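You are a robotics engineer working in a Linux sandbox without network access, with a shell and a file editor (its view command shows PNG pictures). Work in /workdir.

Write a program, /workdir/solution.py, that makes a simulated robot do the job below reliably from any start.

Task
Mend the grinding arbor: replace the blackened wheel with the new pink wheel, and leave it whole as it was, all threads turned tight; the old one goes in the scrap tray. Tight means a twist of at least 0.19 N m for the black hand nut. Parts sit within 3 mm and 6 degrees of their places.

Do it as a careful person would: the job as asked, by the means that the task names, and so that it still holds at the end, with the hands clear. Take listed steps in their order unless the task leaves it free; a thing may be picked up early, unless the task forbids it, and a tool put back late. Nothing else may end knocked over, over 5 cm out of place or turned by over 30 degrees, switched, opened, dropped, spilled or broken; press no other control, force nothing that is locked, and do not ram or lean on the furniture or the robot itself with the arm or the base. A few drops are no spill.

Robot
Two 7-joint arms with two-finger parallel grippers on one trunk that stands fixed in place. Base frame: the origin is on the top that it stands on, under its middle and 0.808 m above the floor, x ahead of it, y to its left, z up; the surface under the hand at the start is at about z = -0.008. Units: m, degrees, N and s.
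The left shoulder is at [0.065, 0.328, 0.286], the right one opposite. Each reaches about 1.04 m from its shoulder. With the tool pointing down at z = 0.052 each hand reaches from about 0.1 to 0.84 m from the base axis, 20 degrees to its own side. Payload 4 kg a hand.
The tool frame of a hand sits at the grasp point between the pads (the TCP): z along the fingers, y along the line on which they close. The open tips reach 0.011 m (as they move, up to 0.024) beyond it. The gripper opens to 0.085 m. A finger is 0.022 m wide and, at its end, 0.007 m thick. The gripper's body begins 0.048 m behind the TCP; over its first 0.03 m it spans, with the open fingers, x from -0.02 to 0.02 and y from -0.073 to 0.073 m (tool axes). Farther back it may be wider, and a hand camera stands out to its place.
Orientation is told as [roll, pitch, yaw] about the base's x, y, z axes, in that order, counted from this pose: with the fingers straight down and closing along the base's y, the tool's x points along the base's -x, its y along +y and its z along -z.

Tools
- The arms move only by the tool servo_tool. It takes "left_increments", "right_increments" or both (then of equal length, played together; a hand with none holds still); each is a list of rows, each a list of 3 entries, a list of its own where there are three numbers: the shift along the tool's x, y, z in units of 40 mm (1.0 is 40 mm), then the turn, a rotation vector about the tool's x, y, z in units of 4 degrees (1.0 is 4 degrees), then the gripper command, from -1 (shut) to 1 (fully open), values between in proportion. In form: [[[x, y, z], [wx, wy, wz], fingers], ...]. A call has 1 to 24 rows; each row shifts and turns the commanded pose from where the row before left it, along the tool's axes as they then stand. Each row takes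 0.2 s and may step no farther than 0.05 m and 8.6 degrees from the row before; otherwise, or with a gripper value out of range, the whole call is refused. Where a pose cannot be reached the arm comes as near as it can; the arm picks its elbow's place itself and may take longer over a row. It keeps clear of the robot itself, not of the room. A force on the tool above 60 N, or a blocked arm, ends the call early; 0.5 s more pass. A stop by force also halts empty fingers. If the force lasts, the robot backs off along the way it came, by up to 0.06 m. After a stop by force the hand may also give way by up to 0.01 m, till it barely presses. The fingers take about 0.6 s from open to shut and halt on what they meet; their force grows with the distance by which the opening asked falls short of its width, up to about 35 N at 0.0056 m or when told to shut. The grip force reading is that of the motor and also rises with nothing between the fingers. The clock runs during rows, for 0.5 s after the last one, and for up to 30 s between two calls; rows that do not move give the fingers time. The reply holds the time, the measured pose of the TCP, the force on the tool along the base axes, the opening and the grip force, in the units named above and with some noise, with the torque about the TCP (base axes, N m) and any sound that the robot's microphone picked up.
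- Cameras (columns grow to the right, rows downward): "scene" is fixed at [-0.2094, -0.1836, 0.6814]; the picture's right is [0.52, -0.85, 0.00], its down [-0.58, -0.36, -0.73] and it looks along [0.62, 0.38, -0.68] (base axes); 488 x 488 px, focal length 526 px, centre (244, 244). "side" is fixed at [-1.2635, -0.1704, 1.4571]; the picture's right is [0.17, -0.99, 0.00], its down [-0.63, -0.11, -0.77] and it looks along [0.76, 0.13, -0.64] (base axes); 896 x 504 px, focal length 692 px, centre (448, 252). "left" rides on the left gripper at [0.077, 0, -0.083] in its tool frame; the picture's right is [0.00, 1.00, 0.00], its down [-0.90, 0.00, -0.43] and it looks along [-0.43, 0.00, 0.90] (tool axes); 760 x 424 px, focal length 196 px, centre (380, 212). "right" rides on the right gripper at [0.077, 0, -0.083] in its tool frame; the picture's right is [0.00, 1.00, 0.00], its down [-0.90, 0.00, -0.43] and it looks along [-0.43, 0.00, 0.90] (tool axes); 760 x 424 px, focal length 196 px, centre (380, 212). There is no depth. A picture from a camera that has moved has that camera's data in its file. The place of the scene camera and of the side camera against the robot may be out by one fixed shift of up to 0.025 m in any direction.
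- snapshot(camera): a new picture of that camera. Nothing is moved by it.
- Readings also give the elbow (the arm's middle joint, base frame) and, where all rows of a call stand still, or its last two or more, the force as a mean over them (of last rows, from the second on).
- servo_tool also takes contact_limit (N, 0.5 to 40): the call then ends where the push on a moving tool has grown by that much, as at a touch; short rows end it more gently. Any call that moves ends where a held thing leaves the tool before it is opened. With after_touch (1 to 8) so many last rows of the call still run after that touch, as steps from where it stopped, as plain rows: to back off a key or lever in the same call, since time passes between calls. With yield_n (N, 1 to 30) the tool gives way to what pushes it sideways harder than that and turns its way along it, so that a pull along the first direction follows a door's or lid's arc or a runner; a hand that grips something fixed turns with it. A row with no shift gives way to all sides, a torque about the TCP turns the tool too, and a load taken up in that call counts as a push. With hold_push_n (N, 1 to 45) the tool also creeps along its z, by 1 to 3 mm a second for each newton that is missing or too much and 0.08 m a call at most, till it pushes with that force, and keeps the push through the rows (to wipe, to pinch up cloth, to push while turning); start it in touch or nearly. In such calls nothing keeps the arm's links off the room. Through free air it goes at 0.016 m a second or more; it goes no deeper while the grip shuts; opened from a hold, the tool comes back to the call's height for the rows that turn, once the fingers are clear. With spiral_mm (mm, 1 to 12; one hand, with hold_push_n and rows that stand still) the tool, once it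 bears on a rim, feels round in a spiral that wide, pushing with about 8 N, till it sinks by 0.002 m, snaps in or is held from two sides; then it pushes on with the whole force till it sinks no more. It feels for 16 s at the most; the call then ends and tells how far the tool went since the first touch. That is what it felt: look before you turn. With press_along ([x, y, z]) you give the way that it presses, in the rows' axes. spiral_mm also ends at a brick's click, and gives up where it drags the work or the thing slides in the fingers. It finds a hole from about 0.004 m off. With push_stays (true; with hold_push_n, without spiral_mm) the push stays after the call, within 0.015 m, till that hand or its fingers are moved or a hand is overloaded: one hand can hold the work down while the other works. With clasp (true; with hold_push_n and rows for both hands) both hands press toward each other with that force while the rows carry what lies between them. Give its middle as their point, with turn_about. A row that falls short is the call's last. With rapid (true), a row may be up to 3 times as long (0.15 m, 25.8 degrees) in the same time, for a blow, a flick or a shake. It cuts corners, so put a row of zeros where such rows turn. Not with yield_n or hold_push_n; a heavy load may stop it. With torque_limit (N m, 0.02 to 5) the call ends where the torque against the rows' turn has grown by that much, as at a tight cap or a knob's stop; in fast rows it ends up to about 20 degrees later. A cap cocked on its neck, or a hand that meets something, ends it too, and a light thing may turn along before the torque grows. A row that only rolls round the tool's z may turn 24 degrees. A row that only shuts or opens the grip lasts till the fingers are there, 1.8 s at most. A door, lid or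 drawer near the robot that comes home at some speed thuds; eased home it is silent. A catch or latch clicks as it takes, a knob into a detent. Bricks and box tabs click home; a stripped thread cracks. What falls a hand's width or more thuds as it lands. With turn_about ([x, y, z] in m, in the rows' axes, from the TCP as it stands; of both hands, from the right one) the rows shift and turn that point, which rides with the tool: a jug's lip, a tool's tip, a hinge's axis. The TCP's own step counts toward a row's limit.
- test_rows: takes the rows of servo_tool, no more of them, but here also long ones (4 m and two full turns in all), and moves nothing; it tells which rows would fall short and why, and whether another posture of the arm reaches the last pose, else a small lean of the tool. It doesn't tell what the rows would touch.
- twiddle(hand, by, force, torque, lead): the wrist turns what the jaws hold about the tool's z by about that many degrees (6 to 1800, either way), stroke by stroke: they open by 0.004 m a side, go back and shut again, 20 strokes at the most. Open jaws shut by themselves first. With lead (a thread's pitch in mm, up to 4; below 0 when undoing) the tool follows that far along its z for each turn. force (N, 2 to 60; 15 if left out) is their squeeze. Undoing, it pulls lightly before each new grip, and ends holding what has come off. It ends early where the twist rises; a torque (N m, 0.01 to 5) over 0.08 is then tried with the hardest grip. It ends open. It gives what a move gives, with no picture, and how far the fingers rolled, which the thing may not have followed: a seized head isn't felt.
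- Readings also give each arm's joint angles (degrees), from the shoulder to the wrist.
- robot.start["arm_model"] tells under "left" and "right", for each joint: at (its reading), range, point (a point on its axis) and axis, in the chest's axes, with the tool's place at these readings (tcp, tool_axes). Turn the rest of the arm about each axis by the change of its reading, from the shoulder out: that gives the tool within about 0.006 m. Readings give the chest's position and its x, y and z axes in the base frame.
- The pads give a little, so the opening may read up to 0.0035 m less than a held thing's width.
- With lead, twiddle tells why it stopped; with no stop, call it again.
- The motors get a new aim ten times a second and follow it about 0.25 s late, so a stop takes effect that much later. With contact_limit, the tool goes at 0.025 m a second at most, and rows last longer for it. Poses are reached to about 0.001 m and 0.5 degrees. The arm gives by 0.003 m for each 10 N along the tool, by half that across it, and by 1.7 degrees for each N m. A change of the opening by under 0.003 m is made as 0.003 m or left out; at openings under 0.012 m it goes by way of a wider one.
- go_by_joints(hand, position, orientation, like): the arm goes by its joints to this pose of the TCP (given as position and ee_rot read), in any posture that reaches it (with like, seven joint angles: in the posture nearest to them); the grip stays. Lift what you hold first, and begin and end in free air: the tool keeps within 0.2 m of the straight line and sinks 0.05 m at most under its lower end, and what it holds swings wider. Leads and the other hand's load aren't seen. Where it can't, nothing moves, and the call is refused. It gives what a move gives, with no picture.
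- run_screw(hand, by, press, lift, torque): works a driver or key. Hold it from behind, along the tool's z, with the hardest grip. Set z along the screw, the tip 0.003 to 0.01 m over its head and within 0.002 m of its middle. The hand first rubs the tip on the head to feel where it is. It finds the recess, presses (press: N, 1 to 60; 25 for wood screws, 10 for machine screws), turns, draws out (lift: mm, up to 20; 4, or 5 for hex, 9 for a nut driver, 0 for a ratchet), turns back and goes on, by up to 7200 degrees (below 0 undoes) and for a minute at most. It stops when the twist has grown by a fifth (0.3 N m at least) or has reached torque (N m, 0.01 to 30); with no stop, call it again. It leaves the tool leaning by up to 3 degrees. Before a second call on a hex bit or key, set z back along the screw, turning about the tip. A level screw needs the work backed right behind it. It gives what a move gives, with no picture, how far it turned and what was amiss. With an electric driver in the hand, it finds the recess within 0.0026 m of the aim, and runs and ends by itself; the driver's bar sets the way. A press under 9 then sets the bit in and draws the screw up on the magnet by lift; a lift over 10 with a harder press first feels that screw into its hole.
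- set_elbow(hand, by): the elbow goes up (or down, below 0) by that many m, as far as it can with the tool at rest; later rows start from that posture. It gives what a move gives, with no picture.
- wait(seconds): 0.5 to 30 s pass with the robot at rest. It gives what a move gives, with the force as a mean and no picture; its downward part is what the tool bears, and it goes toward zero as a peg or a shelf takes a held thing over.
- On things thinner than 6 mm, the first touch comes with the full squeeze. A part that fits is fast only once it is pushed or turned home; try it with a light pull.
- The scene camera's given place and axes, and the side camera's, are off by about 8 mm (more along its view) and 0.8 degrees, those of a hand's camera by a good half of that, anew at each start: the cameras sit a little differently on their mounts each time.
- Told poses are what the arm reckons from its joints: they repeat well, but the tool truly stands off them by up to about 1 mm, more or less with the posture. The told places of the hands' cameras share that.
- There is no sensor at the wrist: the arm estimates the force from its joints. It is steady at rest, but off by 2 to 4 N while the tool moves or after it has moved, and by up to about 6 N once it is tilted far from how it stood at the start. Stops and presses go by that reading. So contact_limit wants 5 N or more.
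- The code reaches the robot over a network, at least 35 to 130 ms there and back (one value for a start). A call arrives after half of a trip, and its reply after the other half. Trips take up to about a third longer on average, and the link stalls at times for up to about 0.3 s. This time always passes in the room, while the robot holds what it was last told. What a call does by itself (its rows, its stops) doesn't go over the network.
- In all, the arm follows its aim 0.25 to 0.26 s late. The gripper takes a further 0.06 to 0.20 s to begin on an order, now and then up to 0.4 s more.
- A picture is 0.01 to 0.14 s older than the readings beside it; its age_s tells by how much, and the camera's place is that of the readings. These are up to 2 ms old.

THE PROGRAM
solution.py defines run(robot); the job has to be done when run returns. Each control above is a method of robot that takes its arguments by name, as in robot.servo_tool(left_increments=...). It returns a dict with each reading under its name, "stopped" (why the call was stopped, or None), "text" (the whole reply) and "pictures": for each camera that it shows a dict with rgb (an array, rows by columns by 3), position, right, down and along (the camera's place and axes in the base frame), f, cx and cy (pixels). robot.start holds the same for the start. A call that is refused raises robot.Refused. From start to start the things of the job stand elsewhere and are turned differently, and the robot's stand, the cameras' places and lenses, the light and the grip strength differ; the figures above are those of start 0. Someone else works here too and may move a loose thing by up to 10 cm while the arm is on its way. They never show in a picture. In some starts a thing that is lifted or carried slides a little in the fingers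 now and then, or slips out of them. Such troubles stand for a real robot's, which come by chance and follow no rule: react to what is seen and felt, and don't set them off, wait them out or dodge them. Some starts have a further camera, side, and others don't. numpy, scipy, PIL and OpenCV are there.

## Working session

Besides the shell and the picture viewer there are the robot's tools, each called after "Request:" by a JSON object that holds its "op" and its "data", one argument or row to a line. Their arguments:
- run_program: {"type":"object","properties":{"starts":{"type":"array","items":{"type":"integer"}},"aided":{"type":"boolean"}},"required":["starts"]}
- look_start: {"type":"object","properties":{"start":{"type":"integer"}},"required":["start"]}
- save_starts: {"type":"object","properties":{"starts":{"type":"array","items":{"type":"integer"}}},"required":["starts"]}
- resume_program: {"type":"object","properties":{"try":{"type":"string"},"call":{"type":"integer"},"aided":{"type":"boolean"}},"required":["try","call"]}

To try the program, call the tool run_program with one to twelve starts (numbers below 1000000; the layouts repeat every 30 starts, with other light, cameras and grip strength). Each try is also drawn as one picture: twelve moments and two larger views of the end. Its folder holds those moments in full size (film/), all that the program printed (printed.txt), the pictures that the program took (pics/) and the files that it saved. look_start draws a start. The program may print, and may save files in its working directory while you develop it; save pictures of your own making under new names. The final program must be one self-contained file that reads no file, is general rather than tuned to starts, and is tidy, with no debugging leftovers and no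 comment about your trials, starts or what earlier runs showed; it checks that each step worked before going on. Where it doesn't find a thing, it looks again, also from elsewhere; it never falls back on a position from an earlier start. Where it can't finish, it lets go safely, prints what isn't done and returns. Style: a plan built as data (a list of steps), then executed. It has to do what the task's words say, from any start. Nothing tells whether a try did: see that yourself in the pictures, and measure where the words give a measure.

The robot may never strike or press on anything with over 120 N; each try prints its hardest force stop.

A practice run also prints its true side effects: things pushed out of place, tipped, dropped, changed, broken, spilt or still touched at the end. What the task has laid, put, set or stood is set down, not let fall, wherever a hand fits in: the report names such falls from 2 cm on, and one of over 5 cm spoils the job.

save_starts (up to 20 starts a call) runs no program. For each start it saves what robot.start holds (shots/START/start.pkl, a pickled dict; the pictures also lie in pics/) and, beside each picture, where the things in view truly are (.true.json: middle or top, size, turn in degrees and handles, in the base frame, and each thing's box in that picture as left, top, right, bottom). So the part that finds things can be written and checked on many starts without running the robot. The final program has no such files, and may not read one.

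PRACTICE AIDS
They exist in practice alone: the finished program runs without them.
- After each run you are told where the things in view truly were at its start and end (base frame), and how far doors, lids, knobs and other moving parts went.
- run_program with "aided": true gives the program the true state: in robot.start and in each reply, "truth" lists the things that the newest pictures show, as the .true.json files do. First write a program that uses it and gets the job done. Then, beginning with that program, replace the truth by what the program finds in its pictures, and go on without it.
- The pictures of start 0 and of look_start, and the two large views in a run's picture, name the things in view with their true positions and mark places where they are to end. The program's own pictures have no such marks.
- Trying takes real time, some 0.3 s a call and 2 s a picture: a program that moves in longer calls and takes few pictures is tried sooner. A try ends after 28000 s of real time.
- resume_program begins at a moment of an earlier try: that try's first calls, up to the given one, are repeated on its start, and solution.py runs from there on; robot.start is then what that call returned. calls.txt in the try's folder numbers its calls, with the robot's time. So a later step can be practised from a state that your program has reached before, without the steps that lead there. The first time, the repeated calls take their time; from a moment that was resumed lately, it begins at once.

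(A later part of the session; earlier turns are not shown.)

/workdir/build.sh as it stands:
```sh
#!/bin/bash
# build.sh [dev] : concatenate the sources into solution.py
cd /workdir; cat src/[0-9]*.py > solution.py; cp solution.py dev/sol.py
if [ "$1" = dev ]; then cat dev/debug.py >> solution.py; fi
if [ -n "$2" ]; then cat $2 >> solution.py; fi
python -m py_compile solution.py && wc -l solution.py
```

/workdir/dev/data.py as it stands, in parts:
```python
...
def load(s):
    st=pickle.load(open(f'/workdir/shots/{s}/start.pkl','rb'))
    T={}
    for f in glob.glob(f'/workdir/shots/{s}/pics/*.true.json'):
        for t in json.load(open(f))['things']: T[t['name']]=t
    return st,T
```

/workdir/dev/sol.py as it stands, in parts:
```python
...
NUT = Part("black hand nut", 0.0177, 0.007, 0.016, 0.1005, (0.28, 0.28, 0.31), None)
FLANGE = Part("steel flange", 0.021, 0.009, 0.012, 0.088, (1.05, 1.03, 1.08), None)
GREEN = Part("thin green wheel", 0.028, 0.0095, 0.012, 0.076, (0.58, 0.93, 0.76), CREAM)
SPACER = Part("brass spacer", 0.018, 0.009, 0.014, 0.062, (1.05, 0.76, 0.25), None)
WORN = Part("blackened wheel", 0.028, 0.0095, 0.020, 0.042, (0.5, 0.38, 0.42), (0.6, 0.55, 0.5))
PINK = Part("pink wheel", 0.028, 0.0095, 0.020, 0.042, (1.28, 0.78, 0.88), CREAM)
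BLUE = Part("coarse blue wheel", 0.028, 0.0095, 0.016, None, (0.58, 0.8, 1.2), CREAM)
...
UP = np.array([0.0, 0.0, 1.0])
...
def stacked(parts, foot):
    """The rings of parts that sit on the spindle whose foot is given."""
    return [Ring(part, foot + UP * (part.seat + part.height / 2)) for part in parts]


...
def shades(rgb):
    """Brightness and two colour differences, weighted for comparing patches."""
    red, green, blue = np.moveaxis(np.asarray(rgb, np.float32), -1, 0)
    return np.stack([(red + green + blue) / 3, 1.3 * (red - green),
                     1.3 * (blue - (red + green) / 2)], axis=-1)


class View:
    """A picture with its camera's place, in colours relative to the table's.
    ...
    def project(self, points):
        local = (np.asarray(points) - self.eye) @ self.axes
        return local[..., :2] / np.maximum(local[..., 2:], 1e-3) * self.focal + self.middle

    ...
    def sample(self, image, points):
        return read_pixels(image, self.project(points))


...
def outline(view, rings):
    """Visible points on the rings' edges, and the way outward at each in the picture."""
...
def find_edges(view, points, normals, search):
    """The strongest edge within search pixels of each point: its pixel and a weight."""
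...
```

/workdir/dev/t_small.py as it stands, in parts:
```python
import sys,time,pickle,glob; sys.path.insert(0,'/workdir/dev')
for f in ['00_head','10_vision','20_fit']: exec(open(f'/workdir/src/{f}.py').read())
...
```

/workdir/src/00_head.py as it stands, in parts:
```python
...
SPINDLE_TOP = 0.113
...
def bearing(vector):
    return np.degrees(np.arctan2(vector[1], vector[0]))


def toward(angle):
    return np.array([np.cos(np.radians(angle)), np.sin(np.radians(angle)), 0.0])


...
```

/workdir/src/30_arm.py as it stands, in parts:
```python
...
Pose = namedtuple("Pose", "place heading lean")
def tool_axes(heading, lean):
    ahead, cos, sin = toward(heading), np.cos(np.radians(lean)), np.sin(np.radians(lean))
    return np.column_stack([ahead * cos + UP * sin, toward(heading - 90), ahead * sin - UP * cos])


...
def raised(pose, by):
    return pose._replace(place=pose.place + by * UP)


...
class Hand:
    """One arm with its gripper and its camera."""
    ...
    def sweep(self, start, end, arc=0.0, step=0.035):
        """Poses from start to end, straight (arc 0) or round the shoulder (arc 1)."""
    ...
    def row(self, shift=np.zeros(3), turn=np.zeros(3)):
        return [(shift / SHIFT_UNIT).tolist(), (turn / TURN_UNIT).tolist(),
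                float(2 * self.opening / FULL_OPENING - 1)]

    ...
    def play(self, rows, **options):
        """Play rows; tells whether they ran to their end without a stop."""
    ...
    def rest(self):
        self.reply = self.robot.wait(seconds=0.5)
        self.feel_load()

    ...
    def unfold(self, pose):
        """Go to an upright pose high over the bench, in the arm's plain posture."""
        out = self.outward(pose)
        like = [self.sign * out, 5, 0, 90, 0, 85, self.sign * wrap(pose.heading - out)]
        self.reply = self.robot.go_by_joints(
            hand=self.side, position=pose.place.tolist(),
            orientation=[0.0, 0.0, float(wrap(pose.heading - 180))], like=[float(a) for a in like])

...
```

Request:
{"op": "run_program", "data": {
  "starts": [0,2],
  "aided": true
}}

```text
start 0: the program ran to its end; ended at 298 s after 176 calls; force stops 0; side effects: none; picture: runs/011_start0/film.png
truly, at the start (base frame, m): pink wheel middle [0.479, 0.352, 0.002], turned 48.0 degrees; thin green wheel middle [0.35, 0.151, 0.074], turned -133.0 degrees; steel flange middle [0.35, 0.151, 0.086], turned -133.0 degrees; black hand nut middle [0.35, 0.151, 0.101], turned -133.0 degrees; blackened wheel middle [0.35, 0.151, 0.044], turned -133.0 degrees; scrap top [0.219, -0.072, -0.004], turned -136.0 degrees; leaflet middle [0.496, -0.113, 0.125], turned -132.0 degrees; coarse blue wheel middle [0.577, 0.309, 0.0], turned -133.0 degrees; scrap tray middle [0.219, -0.072, 0.007], turned -136.0 degrees
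truly, at the end (base frame, m): pink wheel middle [0.479, 0.352, 0.002], turned 48.0 degrees; wide brass spacer middle [0.35, 0.151, 0.061], turned -133.0 degrees; thin green wheel middle [0.35, 0.151, 0.074], turned -133.0 degrees; steel flange middle [0.31, 0.031, -0.002], turned -86.0 degrees; black hand nut middle [0.47, 0.211, 0.0], turned -141.0 degrees; blackened wheel middle [0.35, 0.151, 0.044], turned -133.0 degrees; scrap top [0.219, -0.072, -0.004], turned -136.0 degrees; leaflet middle [0.496, -0.113, 0.125], turned -132.0 degrees; scrap tray middle [0.219, -0.072, 0.007], turned -136.0 degrees; coarse blue wheel middle [0.577, 0.309, 0.0], turned -133.0 degrees
While trying to take off the green wheel: the thin green wheel slipped out of the fingers.
While trying to take off the green wheel: no hand reaches the place of the thin green wheel.
While trying to take off the green wheel: no hand reaches the place of the thin green wheel.
While trying to take off the green wheel: no hand reaches the place of the thin green wheel.
While trying to take off the green wheel: no hand reaches the place of the thin green wheel.
While trying to take off the green wheel: no hand reaches the place of the thin green wheel.
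Not done: take off the green wheel; take off the spacer; put the blackened wheel in the scrap tray; put on the pink wheel; put the spacer back; put the green wheel back; put the flange back; start the hand nut on its thread; turn the hand nut tight; take the hands away.
calls 176 real 268s cpu 8s

start 2: the program ran to its end; ended at 780 s after 474 calls; force stops 0; side effects: none; picture: runs/011_start2/film.png
truly, at the start (base frame, m): pink wheel middle [0.834, 0.144, 0.006], turned -16.0 degrees; wide brass spacer middle [0.577, -0.01, 0.065], turned 179.0 degrees; thin green wheel middle [0.577, -0.01, 0.078], turned 179.0 degrees; steel flange middle [0.577, -0.01, 0.09], turned 179.0 degrees; black hand nut middle [0.577, -0.01, 0.105], turned 179.0 degrees; blackened wheel middle [0.577, -0.01, 0.048], turned 179.0 degrees; scrap top [0.372, -0.075, 0.0], turned 167.0 degrees; scrap tray middle [0.372, -0.075, 0.011], turned 167.0 degrees; leaflet middle [0.661, -0.321, 0.129], turned 176.0 degrees
truly, at the end (base frame, m): pink wheel middle [0.577, -0.01, 0.048], turned -89.0 degrees; wide brass spacer middle [0.577, -0.01, 0.065], turned 178.0 degrees; thin green wheel middle [0.577, -0.009, 0.078], turned 179.0 degrees; steel flange middle [0.577, -0.01, 0.09], turned 179.0 degrees; black hand nut middle [0.577, -0.01, 0.105], turned 158.0 degrees; blackened wheel middle [0.371, -0.075, 0.01], turned -167.0 degrees; scrap top [0.372, -0.075, 0.0], turned 167.0 degrees; leaflet middle [0.661, -0.321, 0.129], turned 176.0 degrees
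the steel flange is not on its seat
The arbor is mended and the blackened wheel is in the scrap tray.
calls 474 real 693s cpu 12s
```

```bash
cd /workdir && sed -e 's/  */ /g; s/\[ /[/g' runs/011_start0/log.txt | cut -c1-190 | awk 'NR<=75' | grep -v "SNAP\|/rest"
```

```text
===== find the things on the bench
1 1s r survey/overview [375.4 10. 419.7] [0. 0. 0.] F [-0.4 0.3 -2.7] Tz -0.04 w 85.3 g 0 [47 21 1 59 0 100 133]
2 2s l survey/overview [402. 366.3 419.9] [-0.1 -0.3 0.2] F [1.8 1.2 0.1] Tz -0.15 w 85.3 g 0 [112 -34 71 83 33 106 146]
3 6s r survey/overview/unfold [360. -200.6 420.2] [0.1 0.1 -90.1] F [-0.6 1. 0. ] Tz 0.00 w 85.3 g 0 [28 2 6 84 0 94 67]
4 11s l survey/overview/unfold [360. 200.1 419.9] [0. -0.2 89.8] F [2.1 0.9 0.9] Tz -0.18 w 85.3 g 0 [33 2 10 84 0 94 67]
 > sightings [(array([73, 78, 77]), array([347.5, 150.2, 80. ]))]
 > sightings [(array([88, 90, 90]), array([472.1, 347.2, 10. ]))]
 > sightings [(array([84, 79]), array([569.4, 306.8, 8. ])), (array([58]), array([809.9, 600.2, 8. ]))]
 > find_tray (np.float64(0.53), (array([218. , -74.9, 0. ]), 45))
 > find_tray (np.float64(0.37), (array([219.3, -71.3, 0. ]), 46))
 > find_tray (np.float64(0.79), (array([214.7, -81.3, 0. ]), 44))
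 > find_tray (np.float64(0.49), (array([212.8, -83.7, 0. ]), 37))
 > chart []
===== measure the arbor
12 22s r gauge/calibrate_on/go/park/follow [-174. -790.3 420.9] [0.3 -0.1 155.1] F [-0.6 -0.7 -0.8] Tz 0.04 w 85.3 g 0 [-15 1 58 85 -1 94 48]
13 23s r gauge/calibrate_on/go/park/tidy_elbow [-174. -790.3 420.9] [0.3 -0.1 155.1] F [-0.7 -0.8 -0.7] Tz 0.04 w 85.3 g 0 [-15 1 58 85 -1 94 48] right hand out of reach, approached as far a
15 26s l gauge/calibrate_on/go/follow [0.5 -0.3 246.8] [0.1 0.2 38.3] F [1.6 0.7 0.8] Tz 0.14 w 85.3 g 0 [34 8 3 109 -1 62 111]
19 29s l gauge/calibrate_on/go/follow [60.4 46.9 166.9] [-0.3 -0.2 37.8] F [0.5 1.1 0.7] Tz 0.03 w 85.3 g 0 [25 19 5 113 -2 48 124]
23 34s l gauge/calibrate_on/go/follow [0.4 0.2 166.4] [0.2 -0.2 78.2] F [1.1 2.1 0.5] Tz -0.04 w 85.3 g 0 [42 15 13 118 -4 47 75]
27 38s l gauge/calibrate_on/go/follow [-57.2 51.2 166.4] [0.1 0.4 138. ] F [0.6 0.5 -0.5] Tz 0.05 w 85.3 g 0 [49 6 22 131 -4 43 18]
31 43s l gauge/calibrate_on/go/follow [0.4 0.6 166.3] [-0.2 -0.2 -162.2] F [0.7 1.3 0.5] Tz -0.02 w 85.3 g 0 [58 17 32 119 -12 48 -36]
35 47s l gauge/calibrate_on/go/follow [-16.9 -75.7 166.5] [0.1 0. -102. ] F [0.2 1.5 1.3] Tz 0.06 w 85.3 g 0 [78 23 46 114 -21 52 -99]
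36 48s l gauge/calibrate_on/go/tidy_elbow [-16.7 -75.9 166.7] [0.1 -0.1 -102. ] F [-0.5 1.3 0.6] Tz 0.00 w 85.3 g 0 [71 21 37 114 -16 50 -104] left hand out of reach, approached as far as th
40 52s l gauge/calibrate_on/go/follow [0.7 0.1 245.9] [0.1 0. -102. ] F [0.6 0.3 0.2] Tz -0.03 w 85.3 g 0 [67 9 41 110 -7 63 -101]
41 53s l gauge/calibrate_on/go/tidy_elbow [0.6 0.1 245.8] [0.1 0. -102. ] F [0.6 0.3 0.3] Tz -0.04 w 85.3 g 0 [67 9 41 110 -7 63 -101] left hand out of reach, approached as far as the arm ca
 > calibrate (array([-6.3, 5.8, -17.4]), array([-0. , 0.1, 0.4]), array([2. , 0.9, 0. ]), np.float64(0.71))
45 57s l gauge/calibrate_on/feel_height/go/follow [2. 0.5 166.7] [-0.1 -0.1 -119.9] F [0.7 2. 0. ] Tz 0.22 w 85.3 g 0 [60 17 35 119 -13 48 -77]
46 58s l gauge/calibrate_on/feel_height/go/tidy_elbow [2.1 0.5 166.8] [-0.1 -0.1 -119.9] F [0.7 2. 0. ] Tz 0.21 w 85.3 g 0 [60 17 35 119 -13 48 -77] left hand out of reach, approached as far
47 59s l gauge/calibrate_on/feel_height/set_jaws [2.1 0.5 166.7] [-0.1 -0.1 -119.9] F [0.7 2. 0. ] Tz 0.23 w 0.0 g 27 [60 17 35 119 -13 48 -77]
48 60s l gauge/calibrate_on/feel_height/move/follow [1.7 1.1 160.7] [-0.1 -0.1 -119.8] F [0.4 1.6 1.3] Tz 0.17 w 0.0 g 28 [59 18 35 119 -14 47 -76]
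49 64s l gauge/calibrate_on/feel_height/probe [1.6 1.4 132.4] [-0.1 -0.1 -120.1] F [0.2 1.2 1.4] Tz 0.16 w 0.0 g 28 [57 21 33 122 -17 42 -73] TOUCH
51 66s l gauge/calibrate_on/feel_height/move/follow [2. 1. 165.8] [0. -0.1 -120.2] F [1.1 1.2 0.8] Tz -0.08 w 0.0 g 28 [59 17 35 119 -13 48 -77]
52 68s l gauge/calibrate_on/feel_height/set_jaws [1.9 0.6 165.8] [0.2 0.3 -120.2] F [1.1 0.7 1.3] Tz 0.01 w 85.3 g 0 [60 17 35 119 -13 48 -77]
 > calibrate (array([-6.1, 2.1, -9.6]), array([-0. , 0.1, 0.3]), array([-0., -0., 0.]), np.float64(0.71))
 > sightings [(array([87, 89]), array([478.7, 351.9, 1.5]))]
 > sightings [(array([85, 85]), array([576.4, 309.1, -0.5])), (array([55]), array([818.2, 604.9, -0.5]))]
 > find_tray (np.float64(0.64), (array([215.5, -72.3, -8.5]), 45))
 > find_tray (np.float64(0.38), (array([216.9, -73. , -8.5]), 47))
 > find_tray (0.0, None)
 > find_tray (np.float64(0.53), (array([220.8, -76.3, -8.5]), 51))
 > chart []
===== unscrew the hand nut
53 72s l take_off/lift_off/unscrew/reach_round/set_jaws [-0.1 -0.3 174.3] [0.2 0.3 -120.2] F [1.1 0.7 1.2] Tz 0.00 w 47.1 g 0 [60 17 35 119 -13 48 -77]
55 77s l take_off/lift_off/unscrew/reach_round/go/follow [0.3 -0.7 165.5] [0. 0.1 73.7] F [0.1 1.9 0.8] Tz -0.18 w 47.1 g 0 [29 16 -3 119 1 45 74]
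56 80s l take_off/lift_off/unscrew/reach_round/go/follow [0.3 -0.3 163.3] [-0.2 0. 28.6] F [1.2 1.3 -1.1] Tz 0.02 w 47.1 g 0 [22 17 -11 119 5 44 115]
57 80s l take_off/lift_off/unscrew/reach_round/move/follow [-1.1 0. 152.8] [0.3 0. 28.1] F [1.3 1.6 0.8] Tz -0.05 w 47.1 g 0 [23 18 -11 119 5 43 114]
58 82s l take_off/lift_off/unscrew/reach_round/probe [0.8 -0.1 133.8] [-0.2 0. 28.1] F [-0.6 0.9 1.8] Tz 0.13 w 47.1 g 0 [23 21 -11 121 6 39 114]
59 83s l take_off/lift_off/unscrew/reach_round/move/follow [-0.7 0.4 129.4] [-0.2 0. 28.6] F [0.5 1.1 0.5] Tz 0.17 w 47.1 g 0 [23 21 -11 122 6 38 114]
60 84s l take_off/lift_off/unscrew/regrip_nut/set_jaws [-0.6 0.4 129.7] [-0.2 0. 28.6] F [0.5 1.2 0.5] Tz 0.20 w 47.1 g 0 [23 21 -11 122 6 38 114]
61 84s l take_off/lift_off/unscrew/regrip_nut/roll [-0.6 0.5 129.8] [-0.2 0. 28.1] F [0.8 0.9 0.5] Tz 0.10 w 47.1 g 0 [23 21 -11 122 6 38 114]
62 85s l take_off/lift_off/unscrew/regrip_nut/move/follow [0.1 -0.5 125.9] [0.4 0.1 28.6] F [1.5 0.7 -0.6] Tz 0.11 w 47.1 g 0 [23 22 -11 121 7 38 113]
 > measure (array([-0.3, -0.4, 1.6]), np.float64(0.59))
```

```bash
cd /workdir && sed -e 's/  */ /g; s/\[ /[/g' runs/011_start0/log.txt | cut -c1-250 | grep -A22 "take off the green"; grep "rise_on" runs/011_start0/log.txt | tr -d '\n' | sed 's/   > rise_on_spindle//g'; echo;  grep "rise_on\|nut_twist 0" runs/011_start2/log.txt | tr -d '\n' | sed 's/   > rise_on_spindle//g'
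```

```text
===== take off the green wheel
157 265s l take_off/lift_off/reach_round/set_jaws [-39.8 -119.9 69.6] [-0.4 -0.1 -164.8] F [0.8 1.2 -0.6] Tz 0.06 w 67.9 g 0 [55 33 7 116 -7 32 -59]
159 268s l take_off/lift_off/reach_round/go/follow [0.5 -0.5 159.5] [0.2 0.3 148. ] F [1.2 1. 1.5] Tz 0.20 w 67.9 g 0 [32 17 0 120 0 43 1]
160 269s l take_off/lift_off/reach_round/move/follow [-0.9 0.3 148.7] [0. -0.2 148.5] F [0.4 0.3 1.4] Tz 0.05 w 67.9 g 0 [32 18 1 120 0 42 0]
161 272s l take_off/lift_off/reach_round/probe [-0.1 -0.3 102.7] [-0.4 0. 148. ] F [0.8 0.2 0.2] Tz 0.04 w 67.9 g 0 [32 24 1 124 0 32 0]
162 273s l take_off/lift_off/reach_round/move/follow [0.4 0.1 97.4] [0.3 0.2 148.5] F [1.4 0.2 0.6] Tz 0.02 w 67.9 g 0 [31 25 0 124 -1 31 1]
163 275s l take_off/lift_off/shut_on/set_jaws [0.2 0.1 97.7] [0.3 0.2 148.5] F [1.7 0.4 0.5] Tz 0.05 w 56.1 g 35 [31 25 0 124 -1 31 1]
164 276s l take_off/lift_off/draw_up/probe [0.4 -0.9 117.1] [-0.4 0.1 148.5] F [0.8 0.9 0.7] Tz -0.01 w 43.7 g 3 [32 22 1 123 0 35 0] stopped in row 6 (left hand): the held thing left the tool; the commanded pose is now the measured one
!!!!! SETBACK the thin green wheel slipped out of the fingers
165 278s l recover/set_jaws [0.5 -0.7 117.4] [-0.3 0.1 148.5] F [0.2 0.3 0.8] Tz 0.05 w 85.3 g 0 [32 22 1 123 0 35 0]
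166 280s l recover/probe [0.5 -0.9 157.2] [-0.3 0.2 148.5] F [0.2 0.6 0.3] Tz -0.17 w 85.3 g 0 [32 17 0 120 0 43 0]
!!!!! SETBACK no hand reaches the place of the thin green wheel
167 281s l recover/set_jaws [0.2 -0.6 156.8] [-0.3 0.1 148.5] F [0.3 0.5 0.4] Tz -0.20 w 85.3 g 0 [32 17 0 120 0 43 0]
168 284s l recover/probe [0.2 -0.9 196.9] [0.1 -0.1 148.6] F [1. 1.3 0. ] Tz 0.08 w 85.3 g 0 [32 13 0 116 0 51 0]
!!!!! SETBACK no hand reaches the place of the thin green wheel
169 285s l recover/set_jaws [0.2 -0.9 196.5] [0.1 -0.1 148.5] F [1. 1.3 0. ] Tz 0.10 w 85.3 g 0 [32 13 0 116 0 51 0]
170 288s l recover/probe [0.2 -0.4 236.1] [0.1 -0.1 148.6] F [0.6 0.2 -0.1] Tz 0.02 w 85.3 g 0 [31 10 0 111 0 59 0]
!!!!! SETBACK no hand reaches the place of the thin green wheel
171 289s l recover/set_jaws [0.2 -0.4 235.9] [0.1 -0.1 148.6] F [0.5 0.2 -0.1] Tz 0.02 w 85.3 g 0 [32 10 0 111 0 59 0]
172 291s l recover/probe [0.1 -0.6 276. ] [0.1 0. 148.6] F [1.2 1.4 -0.6] Tz 0.02 w 85.3 g 0 [31 7 0 106 0 66 0]
!!!!! SETBACK no hand reaches the place of the thin green wheel
173 292s l recover/set_jaws [0.1 -0.7 275.9] [0.1 -0.1 148.6] F [1.2 1.4 -0.7] Tz 0.03 w 85.3 g 0 [31 7 0 106 0 66 0]
174 295s l recover/probe [0. -0.2 315.9] [0.1 0. 148.6] F [0.4 0. 0.9] Tz 0.00 w 85.3 g 0 [31 5 0 101 0 74 0]
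 1.56 2.23 3.28 4.58 5.88 6.67 8.22 9.52 10.7
 -0.39 0.89 2.25 3.17 4.35 5.48 6.97 8.02 9.11 10.28 0.86 -1.27 0.1 18.42 9.07 -2.88   > nut_twist 0.16 -3.59   > nut_twist 0.08 -3.71   > nut_twist 0.13 -2.87   > nut_twist 0.08 2.95   > nut_twist 0.09 1.85   > nut_twist 0.24 0.52   > nut_twist 0.36000000000000004
```

```bash
cd /workdir && cat > dev/runs.py <<'E'
import sys,pickle,json,glob,os; sys.path.insert(0,'/workdir/dev')
from sol import *
from PIL import Image
np.set_printoptions(suppress=True,linewidth=200,precision=1)
PARTS={p.name:p for p in (NUT,FLANGE,GREEN,SPACER,WORN,PINK,BLUE)}
def metas(run):
    out=[]
    with open(f'/workdir/runs/{run}/meta.pkl','rb') as f:
        while True:
            try: m=pickle.load(f); m['run']=run; out.append(m)
            except EOFError: break
    files=sorted((f for f in glob.glob(f'/workdir/runs/{run}/pics/*.png') if not os.path.basename(f).startswith('000_')),key=lambda f:int(os.path.basename(f).split('_')[0]))
    for m,f in zip(out,files): m['file']=f
    if len(files)!=len(out): print('mismatch',run,len(files),len(out))
    return [m for m in out if 'file' in m]
def picture(m):
    p=json.load(open(m['file'][:-4]+'.json')); p['rgb']=np.array(Image.open(m['file']).convert('RGB')); return p
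def view(m):
    return View(picture(m),m['mount'] if m.get('mount') is not None else np.zeros(6))
def true(m,part):
    return next((t for n,t in m['truth'].items() if part.name in n),None)
def crop(m,v,c,half=(75,65),z=2,rings=None,text=''):
    p=v.project(c); M=np.array([[z,0,z*(half[0]-p[0])],[0,z,z*(half[1]-p[1])]])
    im=cv2.warpAffine(picture(m)['rgb'],M,(int(2*half[0]*z),int(2*half[1]*z)),flags=cv2.INTER_CUBIC)
    if rings:
        for q in v.project(outline(v,rings)[0][::2]): cv2.circle(im,tuple(np.round(M@np.append(q,1)).astype(int)),1,(255,0,0),-1)
    cv2.putText(im,text,(2,14),0,0.5,(255,255,0),2); cv2.putText(im,text,(2,14),0,0.5,(0,0,0),1)
    return im
def sheet(tiles,name,n=6):
    tiles=tiles+[np.zeros_like(tiles[0])]*(-len(tiles)%n)
    cv2.imwrite(f'/workdir/pics/{name}.png',np.vstack([np.hstack(tiles[i:i+n]) for i in range(0,len(tiles),n)])[...,::-1])
E
cat > dev/t_rise.py <<'E'
from runs import *
M=metas('011_start2'); T=[]
for m in M:
    if m['where'] in('put_on/look',) or 'tighten' in m['where']:
        v=view(m); part=PARTS[m['stack'][-1]]; t=true(m,part)
        rise=t[0][2]-m['table']-part.seat-part.height/2
        r=stacked([part],m['foot']+rise*UP)
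        T.append(crop(m,v,r[0].centre,rings=r,text=f"{m['n']} {rise*1000:.1f} tilt {t[1]}"))
sheet(T,'rise')
E
cd dev && python t_rise.py; cd ..;  sed -e 's/  */ /g; s/\[ /[/g' runs/011_start2/log.txt | cut -c1-190 | grep -A70 "start the hand nut" | grep -v "SNAP\|/rest\|measure"
```

```text
===== start the hand nut on its thread
 > stance_for ('right', 0)
353 566s r start_nut/present/pick_up/locate/look_down/go/follow [-187.6 21.4 158.6] [-0.1 0. -150. ] F [0.4 0.9 -0.1] Tz -0.15 w 54.3 g 0 [29 34 -27 93 17 57 -31]
 > sightings [(array([94]), array([455.6, 49.6, 4.8]))]
356 569s r start_nut/present/pick_up/set_jaws [-187.5 21.4 158.6] [-0.1 0. -150. ] F [0.4 1. -0.1] Tz -0.15 w 54.3 g 0 [29 34 -27 93 17 57 -31]
358 571s r start_nut/present/pick_up/go/follow [-120.4 59.5 52.2] [0.3 -0.1 -150. ] F [0.3 -1.7 2.2] Tz 0.04 w 54.3 g 0 [32 51 -22 82 22 51 -30]
361 573s r start_nut/present/pick_up/move/follow [-121. 59.7 45.6] [-0.2 0.1 -150.1] F [-0.1 0. 2.9] Tz -0.07 w 54.3 g 0 [32 51 -22 83 22 50 -30]
362 575s r start_nut/present/pick_up/probe [-119.8 59.6 29.3] [0.2 -0.1 -150. ] F [-1.3 -0.1 2.3] Tz -0.07 w 54.3 g 0 [32 53 -21 83 22 48 -30]
363 576s r start_nut/present/pick_up/probe [-120. 59.7 25.9] [0.2 0. -150.1] F [-0.6 0. 3.3] Tz -0.05 w 54.3 g 0 [32 53 -21 83 22 48 -31]
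365 578s r start_nut/present/pick_up/shut_on/set_jaws [-119.9 60.1 25.9] [-0.4 -0.2 -150.1] F [-0.2 0.2 2.3] Tz 0.09 w 35.3 g 37 [32 53 -21 83 22 48 -30]
366 580s r start_nut/present/pick_up/move/follow [-121.1 59.2 54.3] [0.3 0. -150.1] F [1.9 1.1 -0.5] Tz -0.04 w 35.3 g 36 [32 50 -21 83 21 51 -30]
368 585s r start_nut/present/go/follow [-120.4 58.9 155.3] [0.2 0.1 -5.8] F [-0.4 1.2 -0.5] Tz -0.05 w 35.3 g 36 [16 53 -59 77 45 74 99]
369 588s r start_nut/present/go/follow [1.4 -0.1 169.5] [0.2 0.1 2.1] F [1.1 0.7 -1.3] Tz -0.01 w 35.3 g 36 [10 59 -58 59 47 83 125]
370 591s r start_nut/present/go/tidy_elbow [0.7 0.3 169.4] [0.3 0.1 2.1] F [0.9 0. -1. ] Tz -0.03 w 35.3 g 36 [30 47 -4 60 3 72 149] right hand out of reach, approached as far as the arm can
371 592s r start_nut/present/move/follow [0.2 0.3 158.7] [-0.2 0.1 2.1] F [-1.4 -1.1 0.8] Tz -0.03 w 35.3 g 36 [31 48 -2 61 2 71 149]
372 593s r start_nut/present/move/follow [-0.3 -0.2 150.2] [-0.2 0.1 2.1] F [-0.6 -0.4 1.5] Tz -0.04 w 35.3 g 36 [31 48 -2 62 2 70 149]
375 595s r start_nut/present/move/follow [-0.7 -0.3 144.3] [0.3 -0.4 2.1] F [-0.3 0. 2.1] Tz 0.04 w 35.3 g 36 [30 48 -3 64 2 68 149]
376 598s r start_nut/probe [-0.1 -0.1 137.1] [-0.2 0. 2.1] F [0.6 0.2 3. ] Tz 0.03 w 35.3 g 36 [31 49 -2 63 2 68 149] TOUCH
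377 606s r start_nut/roll [0.1 -0.2 135. ] [-0.1 0. 61.9] F [3.1 0. 2.9] Tz 0.19 w 35.3 g 36 [55 57 55 65 -45 78 -123]
378 608s r start_nut/nut_is_free/probe [0.1 -0.2 135.1] [-0.1 0. 61.6] F [1.1 -0.6 -0.1] Tz 0.10 w 35.3 g 36 [55 57 55 65 -45 78 -124] TOUCH
379 610s r start_nut/set_jaws [-1. -0.4 135.2] [-0.1 0. 62.1] F [-0.1 -1.6 -0.4] Tz -0.07 w 47.1 g 0 [55 57 55 65 -45 78 -123]
===== turn the hand nut tight
380 610s r tighten/regrip_nut/set_jaws [-0.9 -0.4 135.1] [-0.1 0. 62.1] F [0.1 -1.7 -0.4] Tz -0.05 w 47.1 g 0 [55 57 55 65 -45 78 -123]
381 615s r tighten/regrip_nut/roll [-1.2 0.1 134.7] [-0.1 0.1 -28.1] F [1.7 1.4 -0.4] Tz -0.10 w 47.1 g 0 [9 62 -60 62 51 80 92]
382 618s r tighten/regrip_nut/tidy_elbow [-0.3 0.2 135.2] [0. 0. -28.2] F [-0.1 0.8 0.6] Tz -0.10 w 47.1 g 0 [25 50 -15 63 12 68 113] right hand out of reach, approached as far as the arm ca
383 619s r tighten/regrip_nut/move/follow [-0.6 0.1 134. ] [-0.1 0. -28.2] F [-0.1 0.6 1.6] Tz -0.01 w 47.1 g 0 [25 50 -15 63 12 68 112]
 > rise_on_spindle 9.07
386 622s r tighten/regrip_nut/shut_on/set_jaws [-0.6 0.2 134.3] [0. 0. -28.2] F [0.1 1. 1.7] Tz -0.06 w 35.3 g 36 [25 50 -15 63 12 68 112]
387 626s r tighten/roll [0.3 -1. 132.9] [-0.1 -0.2 91.4] F [2.7 1.4 -0.5] Tz 0.12 w 35.3 g 36 [59 64 72 66 -59 86 -88]
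388 627s r tighten/regrip_nut/set_jaws [-0.7 0.2 134.7] [-0.1 -0.1 91.7] F [-0.3 0.2 -1.7] Tz -0.09 w 47.1 g 0 [59 63 72 66 -58 86 -88]
389 631s r tighten/regrip_nut/roll [-0.3 -1.1 134.3] [-0.1 -0.2 -28. ] F [-0.2 1.8 1.8] Tz -0.06 w 47.1 g 0 [10 60 -54 63 46 78 94]
390 633s r tighten/regrip_nut/tidy_elbow [-0.4 0.4 134.9] [0. -0.1 -28.3] F [-0.3 -0.3 1.1] Tz -0.08 w 47.1 g 0 [27 50 -10 63 8 68 115] right hand out of reach, approached as far as the arm 
391 634s r tighten/regrip_nut/move/follow [-0.5 -0.7 133.4] [-0.1 -0.1 -28.4] F [-0.5 0.5 1.6] Tz 0.07 w 47.1 g 0 [27 50 -10 64 8 68 115]
 > rise_on_spindle -2.88
394 637s r tighten/regrip_nut/shut_on/set_jaws [-0.2 0.2 132.9] [0. -0.1 -27.9] F [-1.1 2.4 1.7] Tz 0.08 w 35.3 g 36 [27 50 -10 64 8 67 115]
395 642s r tighten/roll [0.3 -0.4 131.5] [-0.1 -0.1 92.1] F [-0.3 4.3 -2.2] Tz 0.17 w 35.3 g 36 [56 58 59 65 -48 79 -92]
396 643s r tighten/nut_twist/roll [0.2 -0.4 131.5] [-0.1 -0.1 86.1] F [0.6 3.9 -5.3] Tz -0.09 w 35.3 g 36 [56 59 60 66 -49 80 -97]
398 646s r tighten/nut_twist/set_jaws [0.1 -0.5 129.1] [-0.1 -0.1 86.1] F [0. 2.3 1.1] Tz 0.02 w 47.1 g 0 [56 59 59 66 -49 79 -97]
 > nut_twist 0.16
400 648s r tighten/regrip_nut/set_jaws [0.4 -0.2 129.3] [-0.1 -0.1 86.1] F [0.2 2.2 1.1] Tz 0.03 w 47.1 g 0 [56 59 59 66 -49 79 -97]
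401 653s r tighten/regrip_nut/roll [-0.2 -1.2 132.6] [-0.1 -0.1 -28.2] F [0.7 0.5 1.3] Tz -0.09 w 47.1 g 0 [10 60 -56 62 47 78 93]
402 655s r tighten/regrip_nut/tidy_elbow [-0.1 -0.3 133. ] [-0.1 0. -28.4] F [1.1 1.8 0.7] Tz 0.15 w 47.1 g 0 [24 51 -18 63 15 68 111] right hand out of reach, approached as far as the arm c
403 656s r tighten/regrip_nut/move/follow [0. -0.4 125.4] [-0.2 0. -28.4] F [-0.5 1.5 2. ] Tz 0.09 w 47.1 g 0 [24 51 -18 64 15 68 110]
 > rise_on_spindle -3.59
406 659s r tighten/regrip_nut/shut_on/set_jaws [0.2 -0.1 125.6] [-0.1 0. -28. ] F [-0.3 1.5 2. ] Tz 0.15 w 35.3 g 36 [23 51 -18 64 15 68 111]
407 664s r tighten/roll [0.3 -0. 124.2] [-0.1 -0.1 91.7] F [0.8 0. -0.5] Tz 0.11 w 35.3 g 36 [57 60 62 66 -51 80 -90]
408 665s r tighten/nut_twist/roll [0.3 -0. 124.2] [-0.1 -0.1 85.9] F [1.7 0.5 -2.4] Tz 0.10 w 35.3 g 35 [57 61 63 66 -52 80 -96]
410 668s r tighten/nut_twist/set_jaws [0.4 0.1 122.9] [-0.1 -0.1 86. ] F [0.4 -0.2 0.7] Tz 0.19 w 47.1 g 0 [57 61 63 66 -52 80 -96]
 > nut_twist 0.08
412 670s r tighten/regrip_nut/set_jaws [0.5 0.1 123.1] [-0.1 -0.1 86. ] F [0.4 -0.1 0.6] Tz 0.17 w 47.1 g 0 [57 61 63 66 -52 80 -96]
```

View /workdir/pics/rise.png

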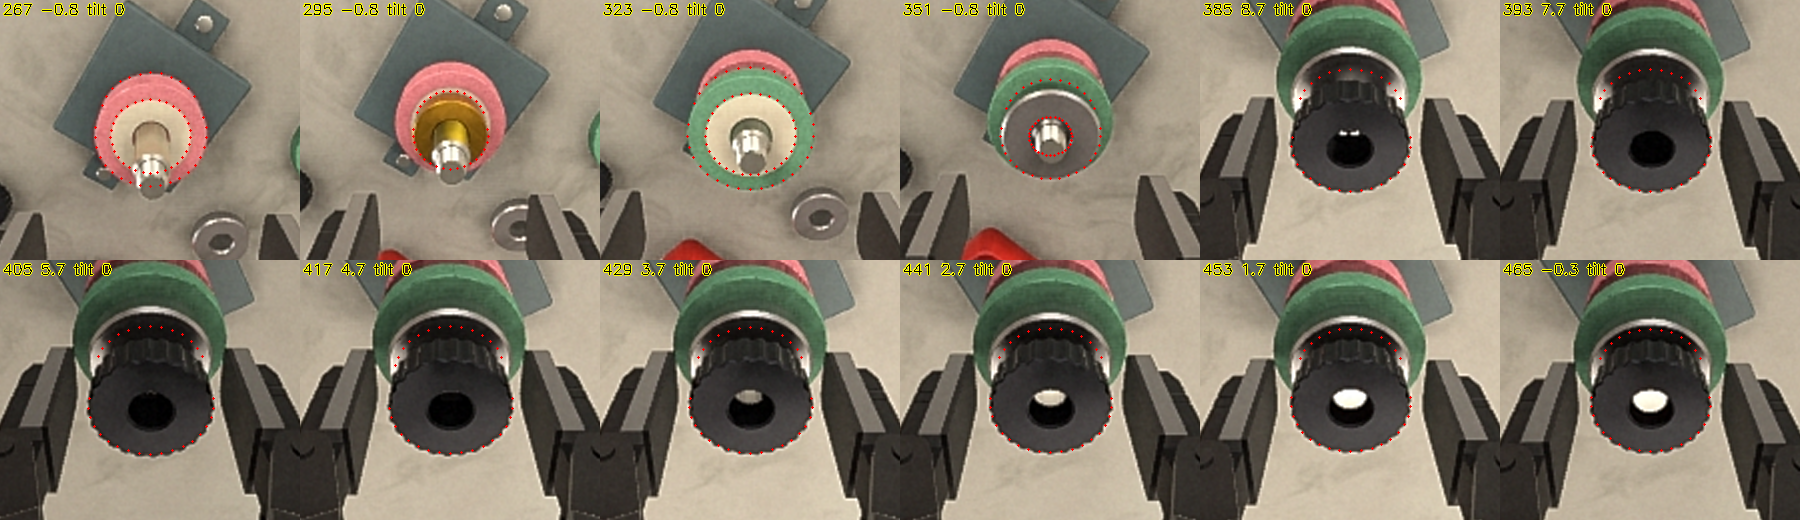

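```bash
cd /workdir && cat > dev/x_track.py <<'E'

def run(robot):
    h = Hand(robot, 'left'); o = Hand(robot, 'right')
    o.unfold(Pose(np.array([0.36, -0.33, 0.42]), 0, 0)); h.unfold(Pose(np.array([0.36, 0.2, 0.42]), -30, 0))
    def rows(a, poses):
        place, axes, out = a.place, tool_axes(a.heading, a.lean), []
        for pose in poses:
            after = tool_axes(pose.heading, pose.lean)
            out.append(h.row(axes.T @ (pose.place - place), Rotation.from_matrix(axes.T @ after).as_rotvec(degrees=True))); place, axes = pose.place, after
        return out
    aim = Pose(np.array([0.36, 0.2, 0.42]), -30, 0)
    def err(): return np.concatenate([(h.pose.place - aim.place) * 1000, Rotation.from_matrix(h.axes @ tool_axes(aim.heading, 0).T).as_rotvec(degrees=True)])
    def to(tag, p, step=0.035, waits=2, **k):
        nonlocal aim
        h.play(rows(aim, h.sweep(aim, p, step=step)), **k); aim = p
        e = [err()]
        for i in range(waits): h.rest(); e.append(err()[:3])
        print(tag, *e)
    print(err())
    for xy, hd in [((0.56, 0.02), -30), ((0.3, 0.18), 80), ((0.45, 0.12), -100)]:
        p = Pose(np.array([*xy, 0.24]), hd, 0)
        to('far', p, waits=4)
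        to('-10', raised(p, -0.01), 0.004); to('-20', raised(p, -0.02), 0.004); to('-25', raised(p, -0.025), 0.002)
        to('-60 probe', raised(p, -0.06), 0.0025, contact_limit=10)
        to('-63 probe', raised(p, -0.063), 0.001, contact_limit=10)
        to('x+.5', aim._replace(place=aim.place + [0.0005, 0, 0])); to('y+1', aim._replace(place=aim.place + [0, 0.001, 0]))
        to('up', raised(aim, 0.03), 0.004)
E
./build.sh clean dev/x_track.py; sed -i '1a import numpy; numpy.set_printoptions(suppress=True, linewidth=220, precision=1)' dev/x_track.py; ./build.sh clean dev/x_track.py
```

```text
1440 solution.py
1441 solution.py
```

Request:
{"op": "run_program", "data": {
  "starts": [2],
  "aided": true
}}

```text
start 2: the program ran to its end; ended at 134 s after 89 calls; force stops 0; side effects: none; picture: runs/012_start2/film.png
truly, at the start (base frame, m): pink wheel middle [0.834, 0.144, 0.006], turned -16.0 degrees; wide brass spacer middle [0.577, -0.01, 0.065], turned 179.0 degrees; thin green wheel middle [0.577, -0.01, 0.078], turned 179.0 degrees; steel flange middle [0.577, -0.01, 0.09], turned 179.0 degrees; black hand nut middle [0.577, -0.01, 0.105], turned 179.0 degrees; blackened wheel middle [0.577, -0.01, 0.048], turned 179.0 degrees; scrap top [0.372, -0.075, 0.0], turned 167.0 degrees; scrap tray middle [0.372, -0.075, 0.011], turned 167.0 degrees; leaflet middle [0.661, -0.321, 0.129], turned 176.0 degrees
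truly, at the end (base frame, m): pink wheel middle [0.834, 0.144, 0.006], turned -16.0 degrees; wide brass spacer middle [0.577, -0.01, 0.065], turned 179.0 degrees; thin green wheel middle [0.577, -0.01, 0.078], turned 179.0 degrees; steel flange middle [0.577, -0.01, 0.09], turned 179.0 degrees; black hand nut middle [0.577, -0.01, 0.105], turned 179.0 degrees; blackened wheel middle [0.577, -0.01, 0.048], turned 179.0 degrees; scrap top [0.372, -0.075, 0.0], turned 167.0 degrees; scrap tray middle [0.372, -0.075, 0.011], turned 167.0 degrees
[ 0.3 -0.3 -0.3  0.   0.  -0.2]
far [ 0.2 -0.6  0.3  0.1  0.2 -0.2] [ 0.  -0.4 -0.1] [ 0.  -0.4 -0.1] [ 0.  -0.4 -0.1] [ 0.  -0.4 -0.1]
-10 [-0.3 -0.2  0.3  0.   0.  -0.2] [-0.3 -0.2  0.3] [-0.3 -0.2  0.3]
-20 [-0.2 -0.5  0.   0.   0.  -0.2] [-0.2 -0.5  0.4] [-0.2 -0.5  0.3]
-25 [-0.4 -0.1  0.4  0.   0.  -0.2] [-0.3 -0.1  0.6] [-0.3 -0.1  0.6]
-60 probe [-0.4 -0.5  0.7  0.1  0.1 -0.2] [-0.3 -0.6  1.2] [-0.3 -0.5  1.1]
-63 probe [-0.5  0.   0.1  0.   0.  -0.2] [-0.4  0.   0.4] [-0.4  0.   0.3]
x+.5 [ 0.1  0.   0.3  0.   0.  -0.2] [0.1 0.  0.3] [ 0.1 -0.1  0.3]
y+1 [ 0.2  0.   0.4  0.   0.  -0.2] [ 0.2 -0.1  0.4] [ 0.2 -0.1  0.4]
up [-0.3 -0.1  0.8  0.   0.  -0.2] [-0.5  0.1  0.3] [-0.5  0.1  0.5]
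far [-0.3  0.1  1.1 -0.2 -0.3 -0.1] [-0.3 -0.2  0.4] [-0.3 -0.2  0.5] [-0.3 -0.2  0.5] [-0.3 -0.2  0.5]
-10 [-0.1  0.4  0.3 -0.  -0.1 -0.2] [0.  0.3 0.7] [0.  0.3 0.6]
-20 [ 0.   0.2  0.8 -0.  -0.1 -0.2] [0.  0.2 1.1] [0.  0.2 1. ]
-25 [-0.6  0.   0.6 -0.  -0.1 -0.2] [-0.4 -0.1  0.9] [-0.4 -0.1  0.8]
-60 probe [-0.6 -0.3  0.8 -0.  -0.1 -0.2] [-0.5 -0.3  1.1] [-0.6 -0.3  1. ]
-63 probe [-0.3 -0.1  1.3 -0.  -0.1 -0.2] [-0.3 -0.2  1.5] [-0.3 -0.2  1.5]
x+.5 [-0.8 -0.2  1.5 -0.1 -0.2 -0.2] [-0.8 -0.2  1.5] [-0.8 -0.2  1.5]
y+1 [-0.6 -0.2  1.5 -0.1 -0.2 -0.2] [-0.6 -0.3  1.5] [-0.6 -0.3  1.5]
up [-0.1 -0.1  1.7 -0.1 -0.2 -0.3] [-0.2  0.   1.4] [-0.2  0.   1.4]
far [-0.4 -0.5  1.7  0.2 -0.  -0.4] [-0.6 -0.7  2.2] [-0.6 -0.7  2.1] [-0.6 -0.7  2.1] [-0.6 -0.7  2.1]
-10 [-0.2 -0.6  1.7  0.2 -0.1 -0.2] [-0.2 -0.6  2. ] [-0.3 -0.6  1.9]
-20 [-0.6  0.   2.3  0.2 -0.1 -0.2] [-0.5  0.   2.3] [-0.5  0.   2.3]
-25 [-0.7 -0.1  1.9  0.2 -0.1 -0.2] [-0.5 -0.2  2.2] [-0.5 -0.2  2.2]
-60 probe [-0.3 -0.5  2.3  0.2 -0.1 -0.2] [-0.2 -0.6  2.6] [-0.2 -0.6  2.6]
-63 probe [-0.1 -0.3  2.2  0.2 -0.1 -0.2] [ 0.  -0.3  2.5] [ 0.  -0.3  2.4]
x+.5 [-0.5 -0.3  2.5  0.2 -0.1 -0.2] [-0.5 -0.3  2.5] [-0.5 -0.3  2.5]
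y+1 [-0.7 -0.4  2.4  0.2 -0.1 -0.2] [-0.6 -0.4  2.4] [-0.6 -0.4  2.4]
up [-0.1  0.1  2.7  0.2 -0.2 -0.2] [-0.2  0.1  2.3] [-0.2  0.1  2.4]
```

```bash
cd /workdir
cat > dev/t_rise.py <<'E'
from runs import *
def support(view,rings):
    points,normals=outline(view,rings)
    pixels,weight=find_edges(view,points,normals,2.0)
    return np.mean(weight*np.exp(-np.sum((pixels-view.project(points))**2,axis=1)))
def rim_rise(view,foot):
    rises=np.arange(-0.004,0.018,0.00025)
    back=bearing(foot-view.eye)
    out=np.array([toward(back+a) for a in range(-50,51,5)])
    top=foot+UP*(NUT.seat+NUT.height+rises[:,None,None])
    inside,outside=(view.sample(view.shades[...,0],top+out*(NUT.radius+d)) for d in(-0.0012,0.0008))
    step=np.median(outside-inside,axis=1)
    return rises[step.argmax()],step.max()
for run in sys.argv[1:]:
  for m in metas(run):
    if m['where'] in('put_on/look',) or 'nut_rise' in m['where']:
        v=view(m); part=PARTS[m['stack'][-1]]; t=true(m,part)
        rise=t[0][2]-m['table']-part.seat-part.height/2
        if part is NUT:
            r,s=rim_rise(v,m['foot']); print(f'{rise*1000:.1f}:{r*1000:.1f}({s:.2f})',end=' '); continue
        below=stacked([PARTS[n] for n in m['stack'][:-1]][-1:],m['foot'])
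        rises=np.arange(-0.002,SPINDLE_TOP-part.seat,0.001)
        S=np.array([support(v,below+stacked([part],m['foot']+r*UP)) for r in rises])
        print(m['n'],part.name,f'{rise*1000:.1f}',f'{rises[S.argmax()]*1000:.1f}',S.max().round(2),'other',S[abs(rises-rise)>0.004].max().round(2),'without',support(v,below).round(2) if below else None)
E
cd dev; python t_rise.py 011_start2 011_start0
```

```text
-0.3:-0.2(0.80) 0.7:1.0(0.85) 1.7:2.3(0.81) 2.7:3.3(0.85) 3.7:4.5(0.83) 4.7:5.5(0.85) 6.7:7.3(0.83) 7.7:8.3(0.85) 8.7:9.3(0.83) 9.7:10.3(0.82) 267 pink wheel -0.8 1.0 0.88 other 0.55 without None
295 brass spacer -0.8 0.0 0.84 other 0.77 without 0.78
323 thin green wheel -0.8 0.0 0.93 other 0.35 without 0.1
351 steel flange -0.8 0.0 0.77 other 0.64 without 0.65
8.7:9.3(0.70) 7.7:8.5(0.69) 5.7:6.5(0.73) 4.7:5.5(0.74) 3.7:4.3(0.74) 2.7:3.5(0.70) 1.7:2.0(0.73) -0.3:1.0(0.72) 1.0:1.5(0.60) 2.0:2.8(0.61) 3.0:3.8(0.62) 4.0:5.0(0.59) 5.0:6.5(0.61) 6.0:7.0(0.61) 8.0:8.8(0.59) 9.0:10.0(0.60) 10.0:11.3(0.60) 
```

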